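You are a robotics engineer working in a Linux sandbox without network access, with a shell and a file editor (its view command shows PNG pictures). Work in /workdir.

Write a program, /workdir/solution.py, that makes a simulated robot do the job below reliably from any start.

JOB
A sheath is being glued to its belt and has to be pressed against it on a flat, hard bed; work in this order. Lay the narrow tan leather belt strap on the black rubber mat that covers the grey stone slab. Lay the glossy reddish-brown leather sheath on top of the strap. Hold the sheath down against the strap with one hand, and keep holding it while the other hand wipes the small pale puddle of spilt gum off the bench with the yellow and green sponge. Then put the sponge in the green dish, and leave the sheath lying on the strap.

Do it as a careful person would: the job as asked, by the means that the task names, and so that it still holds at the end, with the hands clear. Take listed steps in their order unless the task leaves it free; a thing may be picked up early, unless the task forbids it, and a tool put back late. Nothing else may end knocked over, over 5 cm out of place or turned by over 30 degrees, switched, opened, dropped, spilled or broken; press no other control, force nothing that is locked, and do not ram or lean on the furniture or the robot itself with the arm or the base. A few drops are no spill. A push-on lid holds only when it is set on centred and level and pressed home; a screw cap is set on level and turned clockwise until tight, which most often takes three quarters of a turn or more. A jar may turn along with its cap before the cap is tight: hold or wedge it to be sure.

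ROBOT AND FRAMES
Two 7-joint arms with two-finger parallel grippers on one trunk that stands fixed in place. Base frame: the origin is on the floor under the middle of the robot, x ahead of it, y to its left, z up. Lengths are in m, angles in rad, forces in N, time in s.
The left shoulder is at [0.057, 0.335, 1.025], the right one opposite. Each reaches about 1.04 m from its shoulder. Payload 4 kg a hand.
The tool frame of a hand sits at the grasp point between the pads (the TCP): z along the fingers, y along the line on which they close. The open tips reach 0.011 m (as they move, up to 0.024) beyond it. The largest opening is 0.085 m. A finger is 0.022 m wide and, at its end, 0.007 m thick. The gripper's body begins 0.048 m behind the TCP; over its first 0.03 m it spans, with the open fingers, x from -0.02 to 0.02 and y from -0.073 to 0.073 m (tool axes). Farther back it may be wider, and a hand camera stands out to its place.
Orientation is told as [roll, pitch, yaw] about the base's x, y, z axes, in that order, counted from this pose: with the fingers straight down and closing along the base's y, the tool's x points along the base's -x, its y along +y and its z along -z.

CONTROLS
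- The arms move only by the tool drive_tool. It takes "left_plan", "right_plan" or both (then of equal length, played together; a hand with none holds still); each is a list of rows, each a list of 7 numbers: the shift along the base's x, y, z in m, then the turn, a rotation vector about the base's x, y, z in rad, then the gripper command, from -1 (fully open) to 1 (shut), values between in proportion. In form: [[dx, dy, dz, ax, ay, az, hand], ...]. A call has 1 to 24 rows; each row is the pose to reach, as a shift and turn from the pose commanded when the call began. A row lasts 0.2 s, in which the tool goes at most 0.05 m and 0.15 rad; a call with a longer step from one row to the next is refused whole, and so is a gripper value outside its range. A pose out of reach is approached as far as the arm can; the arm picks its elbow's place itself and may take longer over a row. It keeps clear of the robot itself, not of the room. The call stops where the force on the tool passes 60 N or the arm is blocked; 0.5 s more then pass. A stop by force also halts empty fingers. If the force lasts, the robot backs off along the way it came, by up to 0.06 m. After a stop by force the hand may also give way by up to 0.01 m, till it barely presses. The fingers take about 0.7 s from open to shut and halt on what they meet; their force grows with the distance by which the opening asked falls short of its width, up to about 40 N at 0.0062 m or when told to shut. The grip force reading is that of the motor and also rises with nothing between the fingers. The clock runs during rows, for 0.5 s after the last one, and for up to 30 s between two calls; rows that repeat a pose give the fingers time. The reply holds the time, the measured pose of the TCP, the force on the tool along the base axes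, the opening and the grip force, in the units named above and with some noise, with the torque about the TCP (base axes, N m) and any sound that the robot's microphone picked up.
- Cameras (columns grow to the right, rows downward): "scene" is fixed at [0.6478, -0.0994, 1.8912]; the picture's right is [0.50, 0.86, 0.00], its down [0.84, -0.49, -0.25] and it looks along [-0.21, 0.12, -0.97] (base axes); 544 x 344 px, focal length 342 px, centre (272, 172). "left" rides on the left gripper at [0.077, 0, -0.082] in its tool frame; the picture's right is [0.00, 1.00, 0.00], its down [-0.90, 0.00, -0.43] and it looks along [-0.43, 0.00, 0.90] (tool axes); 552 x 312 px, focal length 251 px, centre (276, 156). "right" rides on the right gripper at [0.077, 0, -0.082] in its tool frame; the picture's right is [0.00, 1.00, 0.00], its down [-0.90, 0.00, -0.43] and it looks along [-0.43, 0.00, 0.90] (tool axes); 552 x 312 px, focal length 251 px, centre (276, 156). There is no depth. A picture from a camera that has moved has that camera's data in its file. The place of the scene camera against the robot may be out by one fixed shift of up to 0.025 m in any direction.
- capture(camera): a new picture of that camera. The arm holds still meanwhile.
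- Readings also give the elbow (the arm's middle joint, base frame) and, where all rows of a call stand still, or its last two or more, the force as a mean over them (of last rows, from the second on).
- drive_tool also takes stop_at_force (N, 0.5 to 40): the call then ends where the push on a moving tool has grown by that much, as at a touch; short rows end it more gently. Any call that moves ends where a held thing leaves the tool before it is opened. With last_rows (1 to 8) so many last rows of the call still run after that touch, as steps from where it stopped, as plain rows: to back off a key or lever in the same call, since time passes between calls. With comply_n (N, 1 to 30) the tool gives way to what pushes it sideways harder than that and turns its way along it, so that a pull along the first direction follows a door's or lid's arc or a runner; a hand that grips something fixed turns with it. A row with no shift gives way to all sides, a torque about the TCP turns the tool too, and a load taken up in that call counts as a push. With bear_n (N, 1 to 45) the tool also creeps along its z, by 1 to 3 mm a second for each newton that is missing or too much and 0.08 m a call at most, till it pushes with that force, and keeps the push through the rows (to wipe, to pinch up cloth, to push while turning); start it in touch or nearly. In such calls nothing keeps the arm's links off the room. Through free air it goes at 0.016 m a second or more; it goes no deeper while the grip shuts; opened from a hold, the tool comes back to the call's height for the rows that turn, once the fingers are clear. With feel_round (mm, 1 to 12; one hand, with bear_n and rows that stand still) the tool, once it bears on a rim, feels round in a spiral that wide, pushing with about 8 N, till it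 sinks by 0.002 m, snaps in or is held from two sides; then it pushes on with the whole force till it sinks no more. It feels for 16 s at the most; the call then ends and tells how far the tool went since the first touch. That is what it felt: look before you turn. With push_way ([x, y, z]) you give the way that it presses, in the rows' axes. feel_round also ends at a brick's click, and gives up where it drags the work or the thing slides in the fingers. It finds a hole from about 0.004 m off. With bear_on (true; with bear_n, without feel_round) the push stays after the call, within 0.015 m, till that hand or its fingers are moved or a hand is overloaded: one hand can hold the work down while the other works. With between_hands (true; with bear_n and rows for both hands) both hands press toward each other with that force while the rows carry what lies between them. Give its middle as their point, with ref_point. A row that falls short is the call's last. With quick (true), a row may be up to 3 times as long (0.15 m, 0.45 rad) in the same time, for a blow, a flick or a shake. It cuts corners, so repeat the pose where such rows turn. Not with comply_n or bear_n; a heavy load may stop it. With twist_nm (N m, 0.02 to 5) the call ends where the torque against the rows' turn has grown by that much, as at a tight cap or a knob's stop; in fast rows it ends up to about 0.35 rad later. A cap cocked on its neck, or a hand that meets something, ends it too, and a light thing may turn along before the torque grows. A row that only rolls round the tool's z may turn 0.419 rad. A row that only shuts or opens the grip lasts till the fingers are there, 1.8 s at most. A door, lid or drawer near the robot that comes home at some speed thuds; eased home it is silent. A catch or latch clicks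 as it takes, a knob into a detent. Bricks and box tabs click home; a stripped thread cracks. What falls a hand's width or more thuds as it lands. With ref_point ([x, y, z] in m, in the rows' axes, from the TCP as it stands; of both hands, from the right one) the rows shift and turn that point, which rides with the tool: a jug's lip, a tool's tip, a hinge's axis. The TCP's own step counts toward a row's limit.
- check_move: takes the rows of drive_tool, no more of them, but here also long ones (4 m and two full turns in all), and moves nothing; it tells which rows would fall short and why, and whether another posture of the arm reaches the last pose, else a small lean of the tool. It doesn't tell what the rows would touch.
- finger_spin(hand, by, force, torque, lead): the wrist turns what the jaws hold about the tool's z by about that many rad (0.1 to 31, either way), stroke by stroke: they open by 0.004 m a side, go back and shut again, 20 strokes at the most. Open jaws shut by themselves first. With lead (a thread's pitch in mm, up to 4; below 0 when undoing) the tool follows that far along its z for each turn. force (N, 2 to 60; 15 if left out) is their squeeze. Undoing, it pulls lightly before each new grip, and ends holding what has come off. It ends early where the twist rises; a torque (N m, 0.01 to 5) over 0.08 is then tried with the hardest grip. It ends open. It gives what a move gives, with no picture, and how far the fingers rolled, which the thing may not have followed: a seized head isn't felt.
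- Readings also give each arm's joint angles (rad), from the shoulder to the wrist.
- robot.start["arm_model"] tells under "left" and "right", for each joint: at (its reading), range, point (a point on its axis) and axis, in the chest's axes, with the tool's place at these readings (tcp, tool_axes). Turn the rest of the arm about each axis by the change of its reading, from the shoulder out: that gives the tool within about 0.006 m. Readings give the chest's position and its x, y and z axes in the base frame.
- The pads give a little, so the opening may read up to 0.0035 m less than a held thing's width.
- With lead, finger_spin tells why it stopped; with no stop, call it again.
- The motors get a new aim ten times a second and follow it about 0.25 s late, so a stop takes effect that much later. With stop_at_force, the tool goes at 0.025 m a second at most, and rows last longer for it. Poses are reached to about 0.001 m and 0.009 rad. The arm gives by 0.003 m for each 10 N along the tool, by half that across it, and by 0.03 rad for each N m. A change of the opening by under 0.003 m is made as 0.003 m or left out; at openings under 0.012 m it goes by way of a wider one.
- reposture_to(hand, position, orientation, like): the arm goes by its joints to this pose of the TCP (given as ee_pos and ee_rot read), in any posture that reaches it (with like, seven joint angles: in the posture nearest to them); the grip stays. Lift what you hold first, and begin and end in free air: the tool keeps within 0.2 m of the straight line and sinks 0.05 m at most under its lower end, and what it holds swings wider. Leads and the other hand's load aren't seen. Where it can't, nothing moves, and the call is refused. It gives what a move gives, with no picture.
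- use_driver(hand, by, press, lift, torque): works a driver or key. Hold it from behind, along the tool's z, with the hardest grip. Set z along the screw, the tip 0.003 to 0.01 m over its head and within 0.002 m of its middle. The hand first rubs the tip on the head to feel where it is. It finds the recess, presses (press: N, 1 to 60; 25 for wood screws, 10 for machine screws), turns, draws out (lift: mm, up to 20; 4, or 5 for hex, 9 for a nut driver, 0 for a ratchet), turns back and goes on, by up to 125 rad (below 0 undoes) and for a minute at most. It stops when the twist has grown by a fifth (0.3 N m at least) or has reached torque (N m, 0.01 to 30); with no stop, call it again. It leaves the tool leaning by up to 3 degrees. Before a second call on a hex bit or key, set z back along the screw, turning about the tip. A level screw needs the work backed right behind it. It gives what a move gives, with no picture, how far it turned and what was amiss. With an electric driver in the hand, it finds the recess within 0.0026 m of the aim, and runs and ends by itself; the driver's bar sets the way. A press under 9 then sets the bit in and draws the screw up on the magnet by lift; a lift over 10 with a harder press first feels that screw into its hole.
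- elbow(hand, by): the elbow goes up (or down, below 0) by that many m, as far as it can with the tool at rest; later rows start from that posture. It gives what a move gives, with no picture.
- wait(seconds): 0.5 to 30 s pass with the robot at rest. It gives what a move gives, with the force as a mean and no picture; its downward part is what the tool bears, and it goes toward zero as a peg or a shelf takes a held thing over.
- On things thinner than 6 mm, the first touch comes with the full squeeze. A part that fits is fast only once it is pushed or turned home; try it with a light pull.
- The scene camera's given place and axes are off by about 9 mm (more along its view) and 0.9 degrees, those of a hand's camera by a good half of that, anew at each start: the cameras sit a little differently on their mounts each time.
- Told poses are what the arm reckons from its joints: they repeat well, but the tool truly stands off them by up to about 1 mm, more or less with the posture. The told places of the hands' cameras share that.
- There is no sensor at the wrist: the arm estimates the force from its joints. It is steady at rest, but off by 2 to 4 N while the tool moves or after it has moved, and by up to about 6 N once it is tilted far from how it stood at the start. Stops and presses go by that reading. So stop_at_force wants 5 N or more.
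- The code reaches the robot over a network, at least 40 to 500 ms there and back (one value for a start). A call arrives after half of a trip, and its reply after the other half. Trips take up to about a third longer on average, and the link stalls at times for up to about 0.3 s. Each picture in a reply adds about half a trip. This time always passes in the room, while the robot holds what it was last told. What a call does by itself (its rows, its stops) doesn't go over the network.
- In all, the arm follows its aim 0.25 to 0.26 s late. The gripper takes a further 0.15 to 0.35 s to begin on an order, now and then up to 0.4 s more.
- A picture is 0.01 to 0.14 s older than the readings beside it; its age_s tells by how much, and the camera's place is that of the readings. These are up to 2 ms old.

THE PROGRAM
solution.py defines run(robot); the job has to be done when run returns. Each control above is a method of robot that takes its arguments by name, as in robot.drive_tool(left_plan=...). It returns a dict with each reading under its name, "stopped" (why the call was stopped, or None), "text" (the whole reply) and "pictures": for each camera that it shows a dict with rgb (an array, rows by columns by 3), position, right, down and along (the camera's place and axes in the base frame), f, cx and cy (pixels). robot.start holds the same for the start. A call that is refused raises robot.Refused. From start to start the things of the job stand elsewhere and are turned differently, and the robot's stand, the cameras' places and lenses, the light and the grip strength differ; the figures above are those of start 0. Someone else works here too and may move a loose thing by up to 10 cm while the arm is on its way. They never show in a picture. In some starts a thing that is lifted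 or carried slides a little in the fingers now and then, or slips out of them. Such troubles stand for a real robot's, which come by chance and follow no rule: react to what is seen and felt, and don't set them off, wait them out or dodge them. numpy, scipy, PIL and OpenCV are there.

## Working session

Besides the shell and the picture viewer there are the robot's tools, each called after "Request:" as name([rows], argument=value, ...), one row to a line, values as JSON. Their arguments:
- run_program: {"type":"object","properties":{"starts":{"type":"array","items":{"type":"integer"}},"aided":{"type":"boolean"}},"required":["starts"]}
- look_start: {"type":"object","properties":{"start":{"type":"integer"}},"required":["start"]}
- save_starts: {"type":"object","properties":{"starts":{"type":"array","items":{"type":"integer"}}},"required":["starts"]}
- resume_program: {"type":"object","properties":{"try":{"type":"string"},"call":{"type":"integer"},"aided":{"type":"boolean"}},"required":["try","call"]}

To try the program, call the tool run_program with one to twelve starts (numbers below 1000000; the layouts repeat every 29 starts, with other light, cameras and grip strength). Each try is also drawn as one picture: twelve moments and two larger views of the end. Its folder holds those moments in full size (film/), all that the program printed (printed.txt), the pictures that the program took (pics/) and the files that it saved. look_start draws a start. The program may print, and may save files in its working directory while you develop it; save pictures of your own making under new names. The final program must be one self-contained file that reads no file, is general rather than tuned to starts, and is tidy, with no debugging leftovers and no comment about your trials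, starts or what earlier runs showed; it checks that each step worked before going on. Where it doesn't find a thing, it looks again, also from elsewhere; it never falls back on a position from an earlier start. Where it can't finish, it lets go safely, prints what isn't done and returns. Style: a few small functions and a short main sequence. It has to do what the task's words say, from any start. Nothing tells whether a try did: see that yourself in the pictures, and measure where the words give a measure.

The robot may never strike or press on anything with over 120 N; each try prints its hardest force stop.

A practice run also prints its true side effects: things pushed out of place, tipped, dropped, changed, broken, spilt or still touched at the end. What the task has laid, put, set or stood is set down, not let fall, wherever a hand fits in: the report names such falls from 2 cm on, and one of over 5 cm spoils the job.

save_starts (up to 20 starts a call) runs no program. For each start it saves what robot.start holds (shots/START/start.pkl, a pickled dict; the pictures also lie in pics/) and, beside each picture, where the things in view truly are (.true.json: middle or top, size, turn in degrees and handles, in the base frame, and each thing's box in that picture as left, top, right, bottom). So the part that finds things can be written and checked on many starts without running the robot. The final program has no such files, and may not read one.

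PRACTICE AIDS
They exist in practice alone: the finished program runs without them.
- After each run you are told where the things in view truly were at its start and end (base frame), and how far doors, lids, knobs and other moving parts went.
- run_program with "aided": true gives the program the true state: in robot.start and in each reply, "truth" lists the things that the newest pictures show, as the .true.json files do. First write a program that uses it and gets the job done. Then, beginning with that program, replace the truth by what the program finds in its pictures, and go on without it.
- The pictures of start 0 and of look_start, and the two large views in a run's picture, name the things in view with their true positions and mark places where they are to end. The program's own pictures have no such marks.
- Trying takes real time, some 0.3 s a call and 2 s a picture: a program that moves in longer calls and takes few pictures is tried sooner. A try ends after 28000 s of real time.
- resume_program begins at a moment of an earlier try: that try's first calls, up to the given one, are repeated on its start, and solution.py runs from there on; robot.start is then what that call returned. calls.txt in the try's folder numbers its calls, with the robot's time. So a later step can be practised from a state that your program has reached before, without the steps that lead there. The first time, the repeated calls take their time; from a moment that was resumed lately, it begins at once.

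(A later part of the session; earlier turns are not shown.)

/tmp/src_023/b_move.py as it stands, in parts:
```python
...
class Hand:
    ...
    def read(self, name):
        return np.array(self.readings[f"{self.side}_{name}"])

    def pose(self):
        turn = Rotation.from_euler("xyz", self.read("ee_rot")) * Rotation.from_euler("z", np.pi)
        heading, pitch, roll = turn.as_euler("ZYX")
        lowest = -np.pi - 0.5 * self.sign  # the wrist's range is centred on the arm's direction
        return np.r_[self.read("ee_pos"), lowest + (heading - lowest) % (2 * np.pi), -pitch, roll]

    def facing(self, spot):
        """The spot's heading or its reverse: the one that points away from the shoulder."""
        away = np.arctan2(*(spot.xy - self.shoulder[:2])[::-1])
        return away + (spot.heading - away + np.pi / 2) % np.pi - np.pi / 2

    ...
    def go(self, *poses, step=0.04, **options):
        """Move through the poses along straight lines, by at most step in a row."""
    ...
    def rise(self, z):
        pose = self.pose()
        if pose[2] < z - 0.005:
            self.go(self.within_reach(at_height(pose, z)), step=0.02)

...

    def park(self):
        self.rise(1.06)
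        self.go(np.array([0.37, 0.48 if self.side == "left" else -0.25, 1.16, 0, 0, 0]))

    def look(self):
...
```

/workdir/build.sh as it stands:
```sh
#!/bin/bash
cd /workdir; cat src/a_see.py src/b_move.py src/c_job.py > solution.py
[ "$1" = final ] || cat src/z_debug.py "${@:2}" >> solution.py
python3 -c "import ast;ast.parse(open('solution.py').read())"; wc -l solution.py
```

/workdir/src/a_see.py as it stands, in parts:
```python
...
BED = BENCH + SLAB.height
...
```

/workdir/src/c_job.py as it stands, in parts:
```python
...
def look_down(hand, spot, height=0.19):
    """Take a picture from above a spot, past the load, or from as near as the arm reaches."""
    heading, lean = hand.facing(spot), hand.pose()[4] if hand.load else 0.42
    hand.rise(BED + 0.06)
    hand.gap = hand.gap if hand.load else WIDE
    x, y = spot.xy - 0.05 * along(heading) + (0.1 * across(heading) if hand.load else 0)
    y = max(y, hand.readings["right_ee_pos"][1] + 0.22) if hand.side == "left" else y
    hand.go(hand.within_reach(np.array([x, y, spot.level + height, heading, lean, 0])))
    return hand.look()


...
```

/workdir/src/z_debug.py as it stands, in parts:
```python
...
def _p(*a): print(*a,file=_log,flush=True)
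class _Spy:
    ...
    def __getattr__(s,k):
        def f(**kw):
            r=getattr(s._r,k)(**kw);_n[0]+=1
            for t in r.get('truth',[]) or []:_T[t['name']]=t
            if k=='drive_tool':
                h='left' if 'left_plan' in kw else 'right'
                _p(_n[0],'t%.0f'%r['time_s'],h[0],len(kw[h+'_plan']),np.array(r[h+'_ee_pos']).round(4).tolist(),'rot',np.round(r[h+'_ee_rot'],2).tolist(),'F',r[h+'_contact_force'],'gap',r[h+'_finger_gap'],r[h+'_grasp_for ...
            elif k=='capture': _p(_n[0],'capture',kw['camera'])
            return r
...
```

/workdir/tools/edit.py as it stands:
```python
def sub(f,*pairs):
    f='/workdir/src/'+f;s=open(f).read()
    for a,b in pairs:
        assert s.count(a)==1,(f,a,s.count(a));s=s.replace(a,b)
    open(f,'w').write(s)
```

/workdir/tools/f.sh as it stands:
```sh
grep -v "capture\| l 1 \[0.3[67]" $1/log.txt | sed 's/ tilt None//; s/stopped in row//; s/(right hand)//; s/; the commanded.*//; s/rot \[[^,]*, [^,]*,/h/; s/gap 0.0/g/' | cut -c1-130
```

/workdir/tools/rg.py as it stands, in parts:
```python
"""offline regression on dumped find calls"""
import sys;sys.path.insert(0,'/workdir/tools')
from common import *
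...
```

```bash
cd /workdir && cat > /tmp/e2.py <<'EOF'
import sys;sys.path.insert(0,'/workdir/tools')
from edit import sub
sub('b_move.py',('''    def park(self):
        self.rise(1.06)
        self.go(np.array([0.37, 0.48 if self.side == "left" else -0.25, 1.16, 0, 0, 0]))
''','''    def wound(self):
        """Whether the shoulder has swung round into the posture in which its first joint soon ends."""
        return abs(self.read("joint angles")[0]) > np.pi / 2

    def park(self):
        """Draw the hand back from the bench, and there unwind the shoulder if need be."""
        self.rise(1.06)
        self.go(np.array([0.37, 0.48 if self.side == "left" else -0.25, 1.16, 0, 0, 0]))
        if self.wound():
            like = self.read("joint angles") * [0, 0, 0, 1, 0, 1, 1]
            self.readings.update(self.robot.reposture_to(hand=self.side, position=self.read("ee_pos").tolist(),
                                                         orientation=self.read("ee_rot").tolist(), like=like.tolist()))
'''))
sub('c_job.py',('''    heading, lean = hand.facing(spot), hand.pose()[4] if hand.load else 0.42
    hand.rise(BED + 0.06)
''','''    heading, lean = hand.facing(spot), hand.pose()[4] if hand.load else 0.42
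    hand.rise(BED + 0.06)
    if hand.wound() and not hand.load:
        hand.park()
'''))
sub('z_debug.py',("""'F',r[h+'_contact_force'],""","""'J%.1f,%.1f,%.1f,%.1f'%tuple(np.array(r[h+'_joint angles'])[[0,1,2,6]]),'SHORT' if 'out of reach' in r['text'] else '','F',r[h+'_contact_force'],"""),
("""            elif k=='capture':""","""            elif k=='reposture_to': _p(_n[0],'t%.0f'%r['time_s'],'REPOSTURE',kw,r[kw['hand']+'_joint angles'],r[kw['hand']+'_ee_pos'],r['stopped'])
            elif k=='capture':"""))
EOF
python3 /tmp/e2.py; ./build.sh dev
```

```text
824 solution.py
```

Request:
run_program(starts=[207,20,13,19], aided=true)

```text
start 207: the program ran to its end; ended at 227 s after 110 calls; force stops 0; side effects: none; picture: runs/028_start207/film.png
truly, at the start (base frame, m): leather strap middle [0.559, 0.01, 0.912], turned 180.0 degrees; pounding mat middle [0.622, -0.335, 0.948], turned -179.0 degrees; russet sheath middle [0.56, 0.08, 0.919], turned 180.0 degrees; sponge middle [0.677, -0.087, 0.926]; green dish middle [0.477, 0.266, 0.922], turned -143.0 degrees; pack of chalk middle [0.665, -0.239, 0.963], turned 175.0 degrees; granite slab middle [0.625, -0.33, 0.927], turned 180.0 degrees; pack of tracing film middle [0.685, -0.232, 0.955], turned -178.0 degrees
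truly, at the end (base frame, m): pounding mat middle [0.623, -0.336, 0.948], turned -179.0 degrees; russet sheath middle [0.62, -0.353, 0.964], turned 180.0 degrees; sponge middle [0.477, 0.263, 0.936]; green dish middle [0.477, 0.266, 0.922], turned -143.0 degrees; yellow note middle [0.246, 0.63, 0.92], its own corners [[0.295, 0.66, 0.91], [0.195, 0.657, 0.91], [0.197, 0.599, 0.91], [0.297, 0.602, 0.91]], 87% lying open; granite slab middle [0.625, -0.33, 0.927], turned 180.0 degrees; pack of chalk middle [0.666, -0.24, 0.963], turned 175.0 degrees; pack of tracing film middle [0.686, -0.233, 0.955], turned -178.0 degrees; yellow note middle [0.675, 0.551, 0.911], its own corners [[0.698, 0.606, 0.91], [0.617, 0.563, 0.911], [0.653, 0.496, 0.91], [0.734, 0.539, 0.91]], 100% lying open
truly, parts that move: press ram slides from 0 (shut) to 23 (open) mm: 0 at the start, 0 to 0 on the way, 0 at the end
trying again: the sheath has slipped from the fingers

start 20: the program ran to its end; ended at 232 s after 144 calls; force stops 0; side effects: none; picture: runs/028_start20/film.png
truly, at the start (base frame, m): leather strap middle [0.609, 0.11, 0.912], turned 180.0 degrees; pounding mat middle [0.672, -0.235, 0.948], turned -179.0 degrees; russet sheath middle [0.61, 0.18, 0.919], turned 180.0 degrees; sponge middle [0.755, 0.025, 0.926]; green dish middle [0.537, 0.358, 0.922], turned 135.0 degrees; pack of chalk middle [0.715, -0.139, 0.963], turned 175.0 degrees; granite slab middle [0.675, -0.23, 0.927], turned 180.0 degrees; pack of tracing film middle [0.735, -0.132, 0.955], turned -178.0 degrees
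truly, at the end (base frame, m): pounding mat middle [0.672, -0.235, 0.948], turned -179.0 degrees; russet sheath middle [0.666, -0.245, 0.964], turned -180.0 degrees; sponge middle [0.539, 0.357, 0.936]; green dish middle [0.537, 0.358, 0.922], turned 135.0 degrees; granite slab middle [0.675, -0.23, 0.927], turned 180.0 degrees; press ram middle [0.64, -0.535, 1.123], slid to 0.0 (shut 0.0, open 0.023); pack of chalk middle [0.715, -0.139, 0.963], turned 175.0 degrees; pack of tracing film middle [0.735, -0.132, 0.955], turned -178.0 degrees
truly, parts that move: press ram slides from 0 (shut) to 23 (open) mm: 0 at the start, 0 to 0 on the way, 0 at the end
trying again: the strap has slipped from the fingers
trying again: the sheath has slipped from the fingers
trying again: the sheath has slipped from the fingers

start 13: the program ran to its end; ended at 242 s after 113 calls; force stops 0; side effects: none; picture: runs/028_start13/film.png
truly, at the start (base frame, m): leather strap middle [0.559, 0.11, 0.912], turned -180.0 degrees; pounding mat middle [0.622, -0.235, 0.948], turned -179.0 degrees; russet sheath middle [0.487, 0.212, 0.919], turned -2.0 degrees; sponge middle [0.689, 0.048, 0.926]; green dish middle [0.509, 0.359, 0.922], turned 8.0 degrees; pack of chalk middle [0.665, -0.139, 0.963], turned 175.0 degrees; granite slab middle [0.625, -0.23, 0.927], turned -180.0 degrees; pack of tracing film middle [0.685, -0.132, 0.955], turned -178.0 degrees; glue bottle middle [0.71, 0.434, 0.929], turned -171.0 degrees; press ram middle [0.59, -0.535, 1.123], slid to 0.0 (shut 0.0, open 0.023); bag of red beads middle [0.794, 0.018, 0.926]; bag of blue beads middle [0.78, 0.259, 0.93]
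truly, at the end (base frame, m): leather strap middle [0.618, -0.251, 0.953], turned -179.0 degrees; pounding mat middle [0.623, -0.235, 0.948], turned -179.0 degrees; russet sheath middle [0.614, -0.252, 0.964], turned 1.0 degrees; sponge middle [0.509, 0.357, 0.936]; green dish middle [0.509, 0.359, 0.922], turned 8.0 degrees; granite slab middle [0.625, -0.23, 0.927], turned -180.0 degrees; press ram middle [0.59, -0.535, 1.123], slid to 0.0 (shut 0.0, open 0.023); yellow note middle [0.246, 0.73, 0.92], its own corners [[0.295, 0.76, 0.91], [0.195, 0.757, 0.91], [0.196, 0.699, 0.91], [0.296, 0.702, 0.91]], 87% lying open; pack of chalk middle [0.666, -0.139, 0.963], turned 175.0 degrees; pack of tracing film middle [0.686, -0.132, 0.955], turned -178.0 degrees; leg cord middle [0.346, 0.804, 0.912]; glue bottle middle [0.71, 0.434, 0.929], turned -171.0 degrees; yellow note middle [0.675, 0.651, 0.911], its own corners [[0.698, 0.706, 0.91], [0.617, 0.663, 0.911], [0.652, 0.596, 0.91], [0.734, 0.639, 0.91]], 100% lying open; long sheath middle [0.169, 0.785, 0.921], turned -169.0 degrees
truly, parts that move: press ram slides from 0 (shut) to 23 (open) mm: 0 at the start, 0 to 0 on the way, 0 at the end
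trying again: the strap has slipped from the fingers
trying again: the left hand has fallen short

start 19: the program ran to its end; ended at 241 s after 127 calls; force stops 0; side effects: none; picture: runs/028_start19/film.png
truly, at the start (base frame, m): leather strap middle [0.559, 0.11, 0.912], turned 180.0 degrees; pounding mat middle [0.622, -0.235, 0.948], turned -179.0 degrees; russet sheath middle [0.582, 0.268, 0.919], turned -11.0 degrees; sponge middle [0.632, 0.008, 0.926]; green dish middle [0.559, 0.418, 0.922], turned 108.0 degrees; pack of chalk middle [0.665, -0.139, 0.963], turned 175.0 degrees; granite slab middle [0.625, -0.23, 0.927], turned 180.0 degrees; pack of tracing film middle [0.685, -0.132, 0.955], turned -178.0 degrees
truly, at the end (base frame, m): leather strap middle [0.613, -0.247, 0.953], turned -179.0 degrees; pounding mat middle [0.623, -0.235, 0.948], turned -179.0 degrees; russet sheath middle [0.608, -0.248, 0.964], turned 0.0 degrees; sponge middle [0.559, 0.414, 0.936]; green dish middle [0.559, 0.418, 0.922], turned 108.0 degrees; granite slab middle [0.625, -0.23, 0.927], turned 180.0 degrees; yellow note middle [0.246, 0.73, 0.92], its own corners [[0.295, 0.76, 0.91], [0.195, 0.757, 0.91], [0.197, 0.699, 0.91], [0.297, 0.702, 0.91]], 87% lying open; pack of chalk middle [0.666, -0.139, 0.963], turned 175.0 degrees; pack of tracing film middle [0.686, -0.132, 0.955], turned -178.0 degrees; glue bottle middle [0.711, 0.434, 0.929], turned -171.0 degrees; yellow note middle [0.676, 0.651, 0.911], its own corners [[0.698, 0.706, 0.91], [0.617, 0.663, 0.911], [0.653, 0.596, 0.91], [0.734, 0.639, 0.91]], 100% lying open; long sheath middle [0.17, 0.785, 0.921], turned -169.0 degrees
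trying again: the sponge has slipped from the fingers
```

```bash
cd /workdir && for s in 207 20 13 19; do echo == $s; grep "REPOSTURE\|SHORT" runs/028_start$s/log.txt | cut -c1-330; for h in l r; do grep " $h [0-9]* \[" runs/028_start$s/log.txt | grep -o " J[-0-9.,]*" | uniq | tr -d '\nJ' | fold -w 220; echo; done; done; bash tools/f.sh runs/028_start13 | grep -B12 -A8 SHORT
```

```text
== 207
6 t21 REPOSTURE {'hand': 'right', 'position': [0.3701, -0.2505, 1.1603], 'orientation': [0.0, -0.004, 3.138], 'like': [0.0, 0.0, 0.0, 1.503, -0.0, 1.653, -0.173]} [1.548, -0.026, 1.297, 1.501, 0.023, 1.651, -0.251] [0.3702, -0.251, 1.1602] None
110 t227 REPOSTURE {'hand': 'right', 'position': [0.3705, -0.2506, 1.1603], 'orientation': [0.002, 0.008, 3.138], 'like': [0.0, 0.0, 0.0, 1.511, -0.0, 1.672, 0.045]} [0.66, 0.002, 0.415, 1.492, 0.002, 1.641, -0.244] [0.3708, -0.2506, 1.1599] None
 -0.3,0.0,0.1,0.7 -0.3,0.1,0.2,0.5 -0.0,-0.2,-0.3,-0.3 0.7,0.5,-0.6,-1.3 0.3,0.8,-0.9,-0.2 0.4,1.1,-0.8,-0.1 0.4,1.0,-0.8,-0.1 0.4,1.1,-0.8,-0.1 0.6,0.7,-0.5,-1.1 0.6,0.7,-0.5,-1.2 0.6,0.7,-0.5,-1.1 0.6,0.7,-0.4,-1.1 0.4
,0.5,-0.4,-1.0 0.1,0.3,-0.5,-0.7 -0.2,0.2,-0.4,-0.4 -0.1,0.2,-0.4,-0.4 -0.2,0.2,-0.4,-0.4 -0.2,0.2,-0.4,-0.3 -0.2,-0.1,-0.4,-0.2 -0.4,0.1,0.0,0.5
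 2.2,0.0,2.0,0.2 2.2,0.0,2.0,-0.2 1.0,0.2,1.3,0.3 1.6,0.6,1.3,-0.4 0.9,0.9,1.0,-0.2 0.9,0.9,1.0,-0.3 1.0,0.9,0.9,-0.2 0.9,0.9,0.9,-0.3 0.4,0.5,0.7,1.8 0.3,0.5,0.7,2.0 0.4,0.8,1.0,0.5 0.4,0.7,1.0,0.4 0.9,0.3,1.2,0.4 1.5,0
.7,1.2,-0.5 0.9,1.0,0.9,-0.4 1.0,1.0,0.9,-0.4 0.9,1.0,0.9,-0.4 0.8,0.7,0.7,1.1 0.9,0.7,0.7,1.1 0.8,0.7,0.7,1.1 1.4,0.7,1.2,-0.5 0.7,0.4,0.7,1.4 0.9,0.7,0.8,1.1 0.9,0.8,0.8,1.2 0.9,0.7,0.8,1.1 0.3,0.6,0.8,2.0 0.3,0.8,1.1,
0.6 0.4,0.8,1.1,0.5 0.5,0.8,1.1,0.5 0.4,0.8,1.1,0.5 0.9,0.3,1.4,0.5 0.4,0.8,1.1,0.5 0.4,0.8,1.1,0.4 0.9,0.3,1.3,0.4 1.8,0.2,1.8,0.0
== 20
 1.5,-0.1,1.8,0.7 1.6,-0.1,1.9,0.4 1.6,-0.1,1.9,0.3 1.5,0.1,1.8,0.4 1.5,0.6,1.4,-0.2 0.3,0.9,0.7,1.3 0.4,1.1,0.7,1.3 0.4,1.1,0.6,1.4 0.4,1.1,0.7,1.3 1.5,0.8,1.4,-0.0 1.4,0.8,1.3,0.0 1.4,0.8,1.2,-0.0 1.3,0.8,1.2,-0.0 1.4,
0.8,1.2,-0.1 1.4,0.7,1.2,-0.1 1.3,0.6,1.2,0.1 1.2,0.4,1.2,0.4 0.8,0.3,1.1,0.7 0.7,0.3,1.0,0.8 0.8,0.3,1.1,0.6 0.9,0.2,1.2,0.6 1.3,-0.1,1.2,-0.1 1.5,-0.2,1.6,0.2
 0.5,0.4,0.5,0.6 0.6,0.4,0.7,-0.1 1.1,0.8,0.6,-0.7 0.8,1.0,0.5,-0.6 0.9,1.0,0.5,-0.6 0.8,1.0,0.5,-0.6 0.2,0.6,0.1,1.5 0.1,0.6,0.1,1.6 0.1,0.6,0.2,1.3 1.1,0.7,0.5,-0.7 0.9,0.0,0.6,-0.2 0.0,0.6,0.5,1.7 0.4,0.6,0.7,1.6 0.4,
0.7,0.7,1.6 0.5,0.9,0.9,0.2 0.5,0.8,0.9,0.2 0.9,0.4,1.1,0.2 1.2,0.9,1.1,-0.7 1.1,1.1,1.0,-0.6 1.1,1.0,1.0,-0.6 1.1,0.9,1.0,-0.6 1.0,1.1,1.0,-0.6 1.0,1.1,1.0,-0.5 1.0,1.0,1.0,-0.5 1.1,0.9,1.0,-0.6 1.0,1.1,1.0,-0.5 1.0,1.1
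,0.9,-0.5 1.0,1.0,0.9,-0.5 0.2,0.6,0.4,1.9 0.1,0.6,0.4,1.9 0.6,0.6,0.9,0.5 0.6,0.6,1.0,0.4 1.1,0.9,1.0,-0.6 1.5,-0.0,1.2,-0.3 0.8,0.4,1.2,0.4 0.4,0.8,0.9,0.4 0.4,0.8,1.0,0.4 0.4,0.9,0.9,0.4 0.4,0.8,0.9,0.4 0.4,0.9,0.9,0.
3 0.5,0.9,1.0,0.2 0.5,0.9,0.9,0.2 0.9,0.4,1.2,0.2 0.4,0.9,0.9,0.2 0.5,0.9,0.9,0.2 0.4,0.8,0.9,0.1 0.9,0.4,1.1,0.2 1.4,-0.0,1.1,-0.3
== 13
75 t160 l 14 [0.6361, 0.068, 1.104] rot [0.01, 0.4, 3.08] J3.1,-0.9,1.6,-1.0 SHORT F [-0.5, -2.3, 1.1] gap 0.0853 0.0 hold15 
78 t171 REPOSTURE {'hand': 'left', 'position': [0.3697, 0.4797, 1.1594], 'orientation': [0.0, 0.002, 3.138], 'like': [0.0, -0.0, 0.0, 1.447, 0.0, 1.852, -0.243]} [-0.581, 0.077, -0.145, 1.417, 0.012, 1.648, 0.443] [0.3696, 0.4794, 1.1595] None
 1.4,-0.1,1.7,0.7 1.5,-0.1,1.9,0.3 1.6,0.3,2.1,0.6 1.5,-0.2,1.8,0.3 1.7,0.8,1.8,-0.1 1.5,-0.2,1.8,0.3 3.1,-0.9,1.6,-1.0 1.6,-0.6,1.2,-0.2 0.4,0.6,-0.4,-0.6 0.4,1.0,-0.4,-0.5 0.4,1.0,-0.4,-0.4 0.3,1.0,-0.4,-0.5 0.4,0.6,-0
.5,-0.9 0.4,0.6,-0.4,-0.9 0.4,0.6,-0.4,-0.8 0.4,0.6,-0.4,-0.9 0.4,0.6,-0.4,-0.8 0.2,0.4,-0.4,-0.6 -0.1,0.4,-0.3,-0.3 -0.3,0.3,-0.3,-0.1 -0.3,0.4,-0.3,-0.1 -0.3,0.3,-0.3,-0.0 -0.4,-0.1,-0.3,0.2 -0.6,0.1,-0.1,0.4
 -0.0,0.3,-0.1,0.5 0.2,0.2,-0.0,-0.2 0.9,0.6,-0.1,-1.0 0.7,1.0,-0.2,-0.8 0.4,0.8,-0.5,0.8 0.5,0.8,-0.5,0.8 0.9,0.6,-0.0,-1.0 0.1,0.5,-0.6,0.8 0.5,0.8,-0.3,0.6 0.5,0.9,-0.4,0.6 0.5,0.9,-0.3,0.6 0.5,0.8,-0.3,0.6 -0.2,0.5,-
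0.4,1.3 0.1,0.6,-0.0,-0.1 0.1,0.7,-0.0,-0.1 0.1,0.6,-0.0,-0.1 0.2,0.2,-0.0,-0.2 1.1,0.8,-0.1,-1.1 0.9,1.0,-0.2,-1.0 0.9,1.0,-0.2,-1.1 0.9,1.0,-0.2,-1.0 -0.3,0.6,-0.7,1.2 -0.4,0.6,-0.8,1.3 -0.1,0.5,-0.3,-0.1 -0.0,0.5,-0.3
,-0.3 -0.0,0.6,-0.3,-0.3 -0.0,0.5,-0.3,-0.3 -0.0,0.2,-0.3,-0.3 0.0,0.7,-0.2,-0.2 -0.0,0.2,-0.2,-0.2 -0.0,0.0,-0.3,-0.3
== 19
 -1.3,0.2,-1.1,0.6 -1.3,0.2,-1.1,0.3 -0.1,0.3,-1.1,-1.0 -0.4,0.8,-1.0,-0.4 0.0,0.8,-0.9,-0.8 -0.0,0.8,-0.9,-0.9 -0.0,0.8,-0.9,-0.8 0.0,0.7,-0.9,-0.8 -1.5,0.3,-1.3,0.2 -1.4,0.2,-1.3,0.1 0.1,0.4,-1.1,-1.3 0.6,0.9,-0.6,-1.8
 0.4,1.0,-0.8,-1.6 0.4,1.0,-0.8,-1.7 0.3,1.0,-0.8,-1.7 0.4,1.0,-0.7,-1.7 0.1,0.8,-1.0,-1.1 0.1,0.9,-1.0,-1.1 0.1,0.8,-1.0,-1.1 0.2,0.8,-1.1,-1.1 0.7,0.9,-0.6,-1.7 0.2,0.4,-1.0,-1.3 0.2,0.8,-1.0,-1.1 0.2,0.8,-0.9,-1.0 0.2
,0.8,-0.8,-1.0 0.2,0.7,-0.8,-1.0 -0.1,0.6,-0.9,-0.8 -0.5,0.7,-0.9,-0.4 -0.6,0.7,-0.9,-0.2 -0.6,0.7,-0.9,-0.3 -0.6,0.7,-0.8,-0.3 -0.6,0.7,-0.9,-0.2 -0.6,0.6,-0.9,-0.2 -1.2,0.2,-1.1,0.1 -1.4,0.2,-1.1,0.3
 0.5,0.2,0.4,0.6 0.7,0.2,0.5,-0.1 1.2,0.6,0.4,-0.8 0.8,1.0,0.3,-0.6 0.8,1.0,0.3,-0.7 0.8,1.0,0.3,-0.6 0.8,1.0,0.3,-0.7 0.2,0.5,-0.0,1.4 0.1,0.5,-0.0,1.5 0.3,0.6,0.4,0.0 0.5,0.2,0.4,-0.1 1.2,0.8,0.3,-1.1 0.6,0.0,0.4,-0.2 
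0.8,1.0,0.2,-0.7 0.8,1.0,0.2,-0.6 0.8,1.0,0.3,-0.6 0.2,0.5,-0.0,1.4 0.1,0.5,0.0,1.5 0.2,0.6,0.4,0.2 0.3,0.7,0.4,0.0 0.3,0.6,0.4,0.0 0.5,0.2,0.4,-0.1 0.3,0.6,0.3,0.0 0.3,0.7,0.4,0.0 0.3,0.6,0.4,0.0 0.3,0.6,0.3,0.0 0.5,0.2
,0.4,-0.1 0.6,0.0,0.3,-0.2
63 t132 r 2 [0.6224, -0.2526, 1.035] h -3.13] J0.0,0.7,-0.2,-0.2  F [-0.1, -2.7, 0.3] g 19.8  
64 t136 r 13 [0.6222, -0.2519, 0.9946] h -3.13] J0.0,0.7,-0.2,-0.2  F [-0.4, -0.8, 2.1] g 19.8   13 : touch
65 t138 r 8 [0.6221, -0.2518, 0.9942] h -3.13] J0.0,0.7,-0.2,-0.2  F [-4.1, -1.9, 16.0] g 14.4 hold16 
   FIND dish scene [0.521 0.351] 0 0.910 q1.00/0.79 ERR 12.0 -8.0 0.0 true [0.509, 0.359, 0.922] tilt 0
67 t141 l 5 [0.4705, 0.3514, 1.1003] h 3.14] J1.6,0.3,2.1,0.6  F [-0.5, 1.4, 1.6] g853 0.0 hold16 
   FIND dish hand [0.508 0.359] 0 0.910 q0.99/0.93 ERR -1.0 -0.0 0.0 true [0.509, 0.359, 0.922] tilt 0
   FIND gum scene [0.517 0.008] 0 0.910 q0.76/1.00 col -0.28 
70 t144 l 5 [0.3708, 0.4793, 1.1602] h -3.14] J1.5,-0.2,1.8,0.3  F [1.6, -0.9, -1.0] g853 0.1 hold16 
71 t148 l 13 [0.4669, 0.0074, 1.0995] h 3.14] J1.7,0.8,1.8,-0.1  F [-0.4, -0.1, 1.1] g853 0.0 hold16 
   FIND gum hand [0.507 0.02 ] 0 0.910 q0.72/1.00 col -0.31 
   FIND sponge scene [0.702 0.036] -4 0.910 q1.00/1.00 col 0.76 ERR 14.3 -11.2 -0.0 true [0.689, 0.048, 0.926]
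74 t154 l 13 [0.37, 0.4799, 1.1602] h -3.14] J1.5,-0.2,1.8,0.3  F [-2.1, -0.5, 0.2] g853 0.0 hold15 
75 t160 l 14 [0.6361, 0.068, 1.104] h 3.08] J3.1,-0.9,1.6,-1.0 SHORT F [-0.5, -2.3, 1.1] g853 0.0 hold15 
   FIND sponge scene [0.702 0.036] -4 0.910 q1.00/1.00 col 0.77 ERR 14.3 -11.2 -0.0 true [0.689, 0.048, 0.926]
77 t164 l 13 [0.3697, 0.4797, 1.1594] h 3.14] J1.6,-0.6,1.2,-0.2  F [0.8, -1.1, 0.3] g853 0.1 hold15 
78 t171 REPOSTURE {'hand': 'left', 'position': [0.3697, 0.4797, 1.1594], 'orientation': [0.0, 0.002, 3.138], 'like': [0.0, -0.0, 0
79 t175 l 14 [0.653, 0.0403, 1.1] h 3.06] J0.4,0.6,-0.4,-0.6  F [0.3, -0.3, 0.2] g853 0.1 hold16 
   FIND sponge hand [0.689 0.049] -4 0.910 q1.00/1.00 col 0.75 ERR 0.4 0.8 0.5 true [0.689, 0.048, 0.926]
81 t178 l 4 [0.6883, 0.0481, 0.9897] h 3.07] J0.4,1.0,-0.4,-0.5  F [-1.1, 0.4, 1.2] g853 0.1 hold15 
   FIND sponge hand [0.69  0.048] -5 0.910 q1.00/1.00 col 0.73 ERR 1.3 -0.2 -0.5 true [0.689, 0.048, 0.926]
83 t180 l 1 [0.6899, 0.0477, 0.9903] h 3.05] J0.4,1.0,-0.4,-0.4  F [-0.3, -0.8, -0.1] g853 0.1 hold15 
```

```bash
cd /workdir && cat > /tmp/e2.py <<'EOF'
import sys;sys.path.insert(0,'/workdir/tools')
from edit import sub
sub('b_move.py',('''        """Whether the shoulder has swung round into the posture in which its first joint soon ends."""
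        return abs(self.read("joint angles")[0]) > np.pi / 2
''','''        """Whether the upper arm has twisted so far that the first joint may swing round to its end."""
        return abs(self.read("joint angles")[2]) > 1.1
'''),
('''[0.37, 0.48 if self.side == "left" else -0.25, 1.16, 0, 0, 0]''','''[0.39, 0.48 if self.side == "left" else -0.25, 1.15, 0, -0.2, 0]'''),
('and there unwind the shoulder if need be','and there unwind the arm if need be'))
EOF
python3 /tmp/e2.py; ./build.sh dev; cat > tools/j.sh <<'EOF'
for d in "$@"; do echo == $d; grep "REPOSTURE\|SHORT" $d/log.txt | sed "s/'position.*'like'//" | cut -c1-200; for h in l r; do grep " $h [0-9]* \[" $d/log.txt | grep -o " J[-0-9.,]*" | tr -d ' J' | python3 -c "
import sys,numpy as np
a=np.array([l.split(',') for l in sys.stdin],float);print('$h',a.min(0),a.max(0))"; done; done
EOF
```

```text
824 solution.py
```

Request:
run_program(starts=[207,20,13,19,16,17,21,24], aided=true)

```text
start 207: the program ran to its end; ended at 197 s after 94 calls; force stops 0; side effects: none; picture: runs/029_start207/film.png
truly, at the start (base frame, m): leather strap middle [0.559, 0.01, 0.912], turned 180.0 degrees; pounding mat middle [0.622, -0.335, 0.948], turned -179.0 degrees; russet sheath middle [0.56, 0.08, 0.919], turned 180.0 degrees; sponge middle [0.677, -0.087, 0.926]; green dish middle [0.477, 0.266, 0.922], turned -143.0 degrees; pack of chalk middle [0.665, -0.239, 0.963], turned 175.0 degrees; granite slab middle [0.625, -0.33, 0.927], turned 180.0 degrees; pack of tracing film middle [0.685, -0.232, 0.955], turned -178.0 degrees
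truly, at the end (base frame, m): pounding mat middle [0.623, -0.335, 0.948], turned -179.0 degrees; russet sheath middle [0.616, -0.354, 0.964], turned 180.0 degrees; sponge middle [0.477, 0.264, 0.936]; green dish middle [0.477, 0.266, 0.922], turned -143.0 degrees; yellow note middle [0.246, 0.63, 0.92], its own corners [[0.295, 0.66, 0.91], [0.195, 0.657, 0.91], [0.197, 0.599, 0.91], [0.297, 0.602, 0.91]], 87% lying open; pack of chalk middle [0.666, -0.239, 0.963], turned 175.0 degrees; granite slab middle [0.625, -0.33, 0.927], turned 180.0 degrees; pack of tracing film middle [0.686, -0.232, 0.955], turned -178.0 degrees; yellow note middle [0.675, 0.551, 0.911], its own corners [[0.698, 0.606, 0.91], [0.617, 0.563, 0.911], [0.653, 0.496, 0.91], [0.734, 0.539, 0.91]], 100% lying open; glue bottle middle [0.711, 0.334, 0.929], turned -171.0 degrees
truly, parts that move: press ram slides from 0 (shut) to 23 (open) mm: 0 at the start, 0 to 0 on the way, 0 at the end

start 20: the program ran to its end; ended at 202 s after 120 calls; force stops 0; side effects: none; picture: runs/029_start20/film.png
truly, at the start (base frame, m): leather strap middle [0.609, 0.11, 0.912], turned 180.0 degrees; pounding mat middle [0.672, -0.235, 0.948], turned -179.0 degrees; russet sheath middle [0.61, 0.18, 0.919], turned 180.0 degrees; sponge middle [0.755, 0.025, 0.926]; green dish middle [0.537, 0.358, 0.922], turned 135.0 degrees; pack of chalk middle [0.715, -0.139, 0.963], turned 175.0 degrees; granite slab middle [0.675, -0.23, 0.927], turned 180.0 degrees; pack of tracing film middle [0.735, -0.132, 0.955], turned -178.0 degrees
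truly, at the end (base frame, m): pounding mat middle [0.672, -0.235, 0.948], turned -179.0 degrees; russet sheath middle [0.665, -0.245, 0.964], turned -179.0 degrees; sponge middle [0.541, 0.358, 0.936]; green dish middle [0.537, 0.358, 0.922], turned 135.0 degrees; granite slab middle [0.675, -0.23, 0.927], turned 180.0 degrees; press ram middle [0.64, -0.535, 1.123], slid to 0.0 (shut 0.0, open 0.023); pack of chalk middle [0.715, -0.139, 0.963], turned 175.0 degrees; pack of tracing film middle [0.735, -0.132, 0.955], turned -178.0 degrees; yellow note middle [0.726, 0.651, 0.911], its own corners [[0.748, 0.706, 0.91], [0.667, 0.663, 0.911], [0.703, 0.596, 0.91], [0.784, 0.639, 0.91]], 100% lying open
truly, parts that move: press ram slides from 0 (shut) to 23 (open) mm: 0 at the start, 0 to 0 on the way, 0 at the end
trying again: the sheath has slipped from the fingers
trying again: the sheath has slipped from the fingers

start 13: the program ran to its end; ended at 193 s after 92 calls; force stops 0; side effects: none; picture: runs/029_start13/film.png
truly, at the start (base frame, m): leather strap middle [0.559, 0.11, 0.912], turned -180.0 degrees; pounding mat middle [0.622, -0.235, 0.948], turned -179.0 degrees; russet sheath middle [0.487, 0.212, 0.919], turned -2.0 degrees; sponge middle [0.689, 0.048, 0.926]; green dish middle [0.509, 0.359, 0.922], turned 8.0 degrees; pack of chalk middle [0.665, -0.139, 0.963], turned 175.0 degrees; granite slab middle [0.625, -0.23, 0.927], turned -180.0 degrees; pack of tracing film middle [0.685, -0.132, 0.955], turned -178.0 degrees; glue bottle middle [0.71, 0.434, 0.929], turned -171.0 degrees; press ram middle [0.59, -0.535, 1.123], slid to 0.0 (shut 0.0, open 0.023); bag of red beads middle [0.794, 0.018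, 0.926]; bag of blue beads middle [0.78, 0.259, 0.93]
truly, at the end (base frame, m): leather strap middle [0.616, -0.252, 0.953], turned -179.0 degrees; pounding mat middle [0.623, -0.235, 0.948], turned -179.0 degrees; russet sheath middle [0.613, -0.251, 0.964], turned 0.0 degrees; sponge middle [0.511, 0.357, 0.936]; green dish middle [0.509, 0.359, 0.922], turned 8.0 degrees; granite slab middle [0.625, -0.23, 0.927], turned -180.0 degrees; press ram middle [0.59, -0.535, 1.123], slid to 0.0 (shut 0.0, open 0.023); pack of chalk middle [0.666, -0.139, 0.963], turned 175.0 degrees; yellow note middle [0.246, 0.73, 0.92], its own corners [[0.295, 0.76, 0.91], [0.195, 0.757, 0.91], [0.196, 0.699, 0.91], [0.296, 0.702, 0.91]], 87% lying open; pack of tracing film middle [0.686, -0.132, 0.955], turned -178.0 degrees; glue bottle middle [0.71, 0.434, 0.929], turned -171.0 degrees; leg cord middle [0.346, 0.804, 0.912]; yellow note middle [0.675, 0.651, 0.911], its own corners [[0.698, 0.706, 0.91], [0.617, 0.663, 0.911], [0.652, 0.596, 0.91], [0.734, 0.639, 0.91]], 100% lying open
truly, parts that move: press ram slides from 0 (shut) to 23 (open) mm: 0 at the start, 0 to 0 on the way, 0 at the end

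start 19: the program ran to its end; ended at 230 s after 121 calls; force stops 0; side effects: none; picture: runs/029_start19/film.png
truly, at the start (base frame, m): leather strap middle [0.559, 0.11, 0.912], turned 180.0 degrees; pounding mat middle [0.622, -0.235, 0.948], turned -179.0 degrees; russet sheath middle [0.582, 0.268, 0.919], turned -11.0 degrees; sponge middle [0.632, 0.008, 0.926]; green dish middle [0.559, 0.418, 0.922], turned 108.0 degrees; pack of chalk middle [0.665, -0.139, 0.963], turned 175.0 degrees; granite slab middle [0.625, -0.23, 0.927], turned 180.0 degrees; pack of tracing film middle [0.685, -0.132, 0.955], turned -178.0 degrees
truly, at the end (base frame, m): leather strap middle [0.613, -0.247, 0.953], turned -179.0 degrees; pounding mat middle [0.623, -0.235, 0.948], turned -179.0 degrees; russet sheath middle [0.61, -0.247, 0.964], turned -1.0 degrees; sponge middle [0.558, 0.413, 0.936]; green dish middle [0.559, 0.418, 0.922], turned 108.0 degrees; granite slab middle [0.625, -0.23, 0.927], turned 180.0 degrees; pack of chalk middle [0.666, -0.139, 0.963], turned 175.0 degrees; pack of tracing film middle [0.686, -0.132, 0.955], turned -178.0 degrees; glue bottle middle [0.711, 0.434, 0.929], turned -171.0 degrees; yellow note middle [0.676, 0.651, 0.911], its own corners [[0.698, 0.706, 0.91], [0.617, 0.663, 0.911], [0.653, 0.596, 0.91], [0.734, 0.639, 0.91]], 100% lying open; long sheath middle [0.17, 0.785, 0.921], turned -169.0 degrees
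trying again: stopped in row 2 (right hand): the held thing left the tool; the commanded pose is now the measured one

start 16: the program ran to its end; ended at 197 s after 110 calls; force stops 0; side effects: none; picture: runs/029_start16/film.png
truly, at the start (base frame, m): leather strap middle [0.559, 0.11, 0.912], turned 180.0 degrees; pounding mat middle [0.622, -0.235, 0.948], turned -179.0 degrees; russet sheath middle [0.606, 0.257, 0.919], turned -79.0 degrees; sponge middle [0.646, -0.002, 0.926]; green dish middle [0.495, 0.481, 0.922], turned 33.0 degrees; pack of chalk middle [0.665, -0.139, 0.963], turned 175.0 degrees; granite slab middle [0.625, -0.23, 0.927], turned 180.0 degrees; pack of tracing film middle [0.685, -0.132, 0.955], turned -178.0 degrees
truly, at the end (base frame, m): pounding mat middle [0.623, -0.235, 0.948], turned -179.0 degrees; russet sheath middle [0.607, -0.246, 0.964], turned 2.0 degrees; sponge middle [0.495, 0.476, 0.936]; green dish middle [0.495, 0.481, 0.922], turned 33.0 degrees; granite slab middle [0.625, -0.23, 0.927], turned 180.0 degrees; press ram middle [0.59, -0.535, 1.123], slid to 0.0 (shut 0.0, open 0.023); pack of chalk middle [0.666, -0.139, 0.963], turned 175.0 degrees; yellow note middle [0.246, 0.73, 0.92], its own corners [[0.295, 0.76, 0.91], [0.195, 0.757, 0.91], [0.197, 0.699, 0.91], [0.297, 0.702, 0.91]], 87% lying open; pack of tracing film middle [0.686, -0.132, 0.955], turned -178.0 degrees; glue bottle middle [0.711, 0.434, 0.929], turned -171.0 degrees; leg cord middle [0.347, 0.804, 0.912]; yellow note middle [0.676, 0.651, 0.911], its own corners [[0.698, 0.706, 0.91], [0.617, 0.663, 0.911], [0.653, 0.596, 0.91], [0.734, 0.639, 0.91]], 100% lying open; long sheath middle [0.17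, 0.785, 0.921], turned -169.0 degrees
truly, parts that move: press ram slides from 0 (shut) to 23 (open) mm: 0 at the start, 0 to 0 on the way, 0 at the end; press lever turns from 0 (shut) to 26 (open) degrees: -0 at the start, -0 to -0 on the way, -0 at the end; lace box lid turns from 0 (shut) to 140 (open) degrees: -0 at the start, -0 to -0 on the way, -0 at the end

start 17: the program ran to its end; ended at 238 s after 121 calls; force stops 0; side effects: none; picture: runs/029_start17/film.png
truly, at the start (base frame, m): leather strap middle [0.609, 0.11, 0.912], turned 180.0 degrees; pounding mat middle [0.672, -0.235, 0.948], turned -179.0 degrees; russet sheath middle [0.56, 0.168, 0.919], turned -175.0 degrees; sponge middle [0.694, 0.013, 0.926]; green dish middle [0.534, 0.487, 0.922], turned 141.0 degrees; granite slab middle [0.675, -0.23, 0.927], turned 180.0 degrees; pack of chalk middle [0.715, -0.139, 0.963], turned 175.0 degrees; pack of tracing film middle [0.735, -0.132, 0.955], turned -178.0 degrees; press ram middle [0.64, -0.535, 1.123], slid to 0.0 (shut 0.0, open 0.023)
truly, at the end (base frame, m): pounding mat middle [0.672, -0.235, 0.948], turned -179.0 degrees; russet sheath middle [0.671, -0.256, 0.964], turned 179.0 degrees; sponge middle [0.535, 0.485, 0.936]; green dish middle [0.534, 0.487, 0.922], turned 141.0 degrees; yellow note middle [0.296, 0.73, 0.92], its own corners [[0.345, 0.76, 0.91], [0.245, 0.757, 0.91], [0.247, 0.699, 0.91], [0.347, 0.702, 0.91]], 87% lying open; granite slab middle [0.675, -0.23, 0.927], turned 180.0 degrees; press ram middle [0.64, -0.535, 1.123], slid to 0.0 (shut 0.0, open 0.023); pack of chalk middle [0.715, -0.139, 0.963], turned 175.0 degrees; leg cord middle [0.397, 0.804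, 0.912]; pack of tracing film middle [0.735, -0.132, 0.955], turned -178.0 degrees; long sheath middle [0.22, 0.785, 0.921], turned -169.0 degrees; glue bottle middle [0.761, 0.434, 0.929], turned -171.0 degrees; yellow note middle [0.726, 0.651, 0.911], its own corners [[0.748, 0.706, 0.91], [0.667, 0.663, 0.911], [0.703, 0.596, 0.91], [0.784, 0.639, 0.91]], 100% lying open
truly, parts that move: press ram slides from 0 (shut) to 23 (open) mm: 0 at the start, 0 to 0 on the way, 0 at the end
trying again: the strap has slipped from the fingers
trying again: the strap has slipped from the fingers

start 21: the program ran to its end; ended at 232 s after 123 calls; force stops 0; side effects: none; picture: runs/029_start21/film.png
truly, at the start (base frame, m): leather strap middle [0.582, 0.132, 0.912], turned -162.0 degrees; pounding mat middle [0.622, -0.285, 0.948], turned -179.0 degrees; russet sheath middle [0.51, 0.222, 0.919], turned 1.0 degrees; sponge middle [0.685, 0.004, 0.926]; green dish middle [0.547, 0.375, 0.922], turned -29.0 degrees; pack of chalk middle [0.665, -0.189, 0.963], turned 175.0 degrees; pack of tracing film middle [0.685, -0.182, 0.955], turned -178.0 degrees; granite slab middle [0.625, -0.28, 0.927], turned 180.0 degrees; glue bottle middle [0.711, 0.384, 0.929], turned -171.0 degrees
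truly, at the end (base frame, m): leather strap middle [0.614, -0.3, 0.953], turned -179.0 degrees; pounding mat middle [0.623, -0.285, 0.948], turned -179.0 degrees; russet sheath middle [0.609, -0.299, 0.964], turned 1.0 degrees; sponge middle [0.547, 0.373, 0.936]; green dish middle [0.547, 0.375, 0.922], turned -29.0 degrees; granite slab middle [0.625, -0.28, 0.927], turned 180.0 degrees; pack of chalk middle [0.666, -0.189, 0.963], turned 175.0 degrees; pack of tracing film middle [0.686, -0.182, 0.955], turned -178.0 degrees; yellow note middle [0.676, 0.601, 0.911], its own corners [[0.698, 0.656, 0.91], [0.617, 0.613, 0.911], [0.653, 0.546, 0.91], [0.734, 0.589, 0.91]], 100% lying open; glue bottle middle [0.711, 0.384, 0.929], turned -171.0 degrees
truly, parts that move: press ram slides from 0 (shut) to 23 (open) mm: 0 at the start, 0 to 0 on the way, 0 at the end
trying again: the strap has slipped from the fingers
trying again: the strap has slipped from the fingers

start 24: the program ran to its end; ended at 262 s after 164 calls; force stops 0; side effects: none; picture: runs/029_start24/film.png
truly, at the start (base frame, m): leather strap middle [0.609, 0.11, 0.912], turned 180.0 degrees; pounding mat middle [0.672, -0.235, 0.948], turned -179.0 degrees; russet sheath middle [0.632, 0.181, 0.919], turned 179.0 degrees; sponge middle [0.744, 0.052, 0.926]; green dish middle [0.552, 0.46, 0.922], turned 66.0 degrees; pack of chalk middle [0.715, -0.139, 0.963], turned 175.0 degrees; granite slab middle [0.675, -0.23, 0.927], turned 180.0 degrees; pack of tracing film middle [0.735, -0.132, 0.955], turned -178.0 degrees
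truly, at the end (base frame, m): pounding mat middle [0.672, -0.235, 0.948], turned -179.0 degrees; russet sheath middle [0.664, -0.256, 0.964], turned 180.0 degrees; sponge middle [0.555, 0.458, 0.936]; green dish middle [0.552, 0.46, 0.922], turned 66.0 degrees; granite slab middle [0.675, -0.23, 0.927], turned 180.0 degrees; pack of chalk middle [0.715, -0.139, 0.963], turned 175.0 degrees; pack of tracing film middle [0.735, -0.132, 0.955], turned -178.0 degrees; glue bottle middle [0.761, 0.434, 0.929], turned -171.0 degrees; yellow note middle [0.726, 0.651, 0.911], its own corners [[0.748, 0.706, 0.91], [0.667, 0.663, 0.911], [0.703, 0.596, 0.91], [0.784, 0.639, 0.91]], 100% lying open
truly, parts that move: press ram slides from 0 (shut) to 23 (open) mm: 0 at the start, 0 to 0 on the way, 0 at the end; lace box lid turns from 0 (shut) to 140 (open) degrees: -0 at the start, -0 to -0 on the way, -0 at the end
trying again: the strap has slipped from the fingers
trying again: the strap has slipped from the fingers
trying again: the strap has slipped from the fingers
trying again: the sheath is out of the right hand's reach
```

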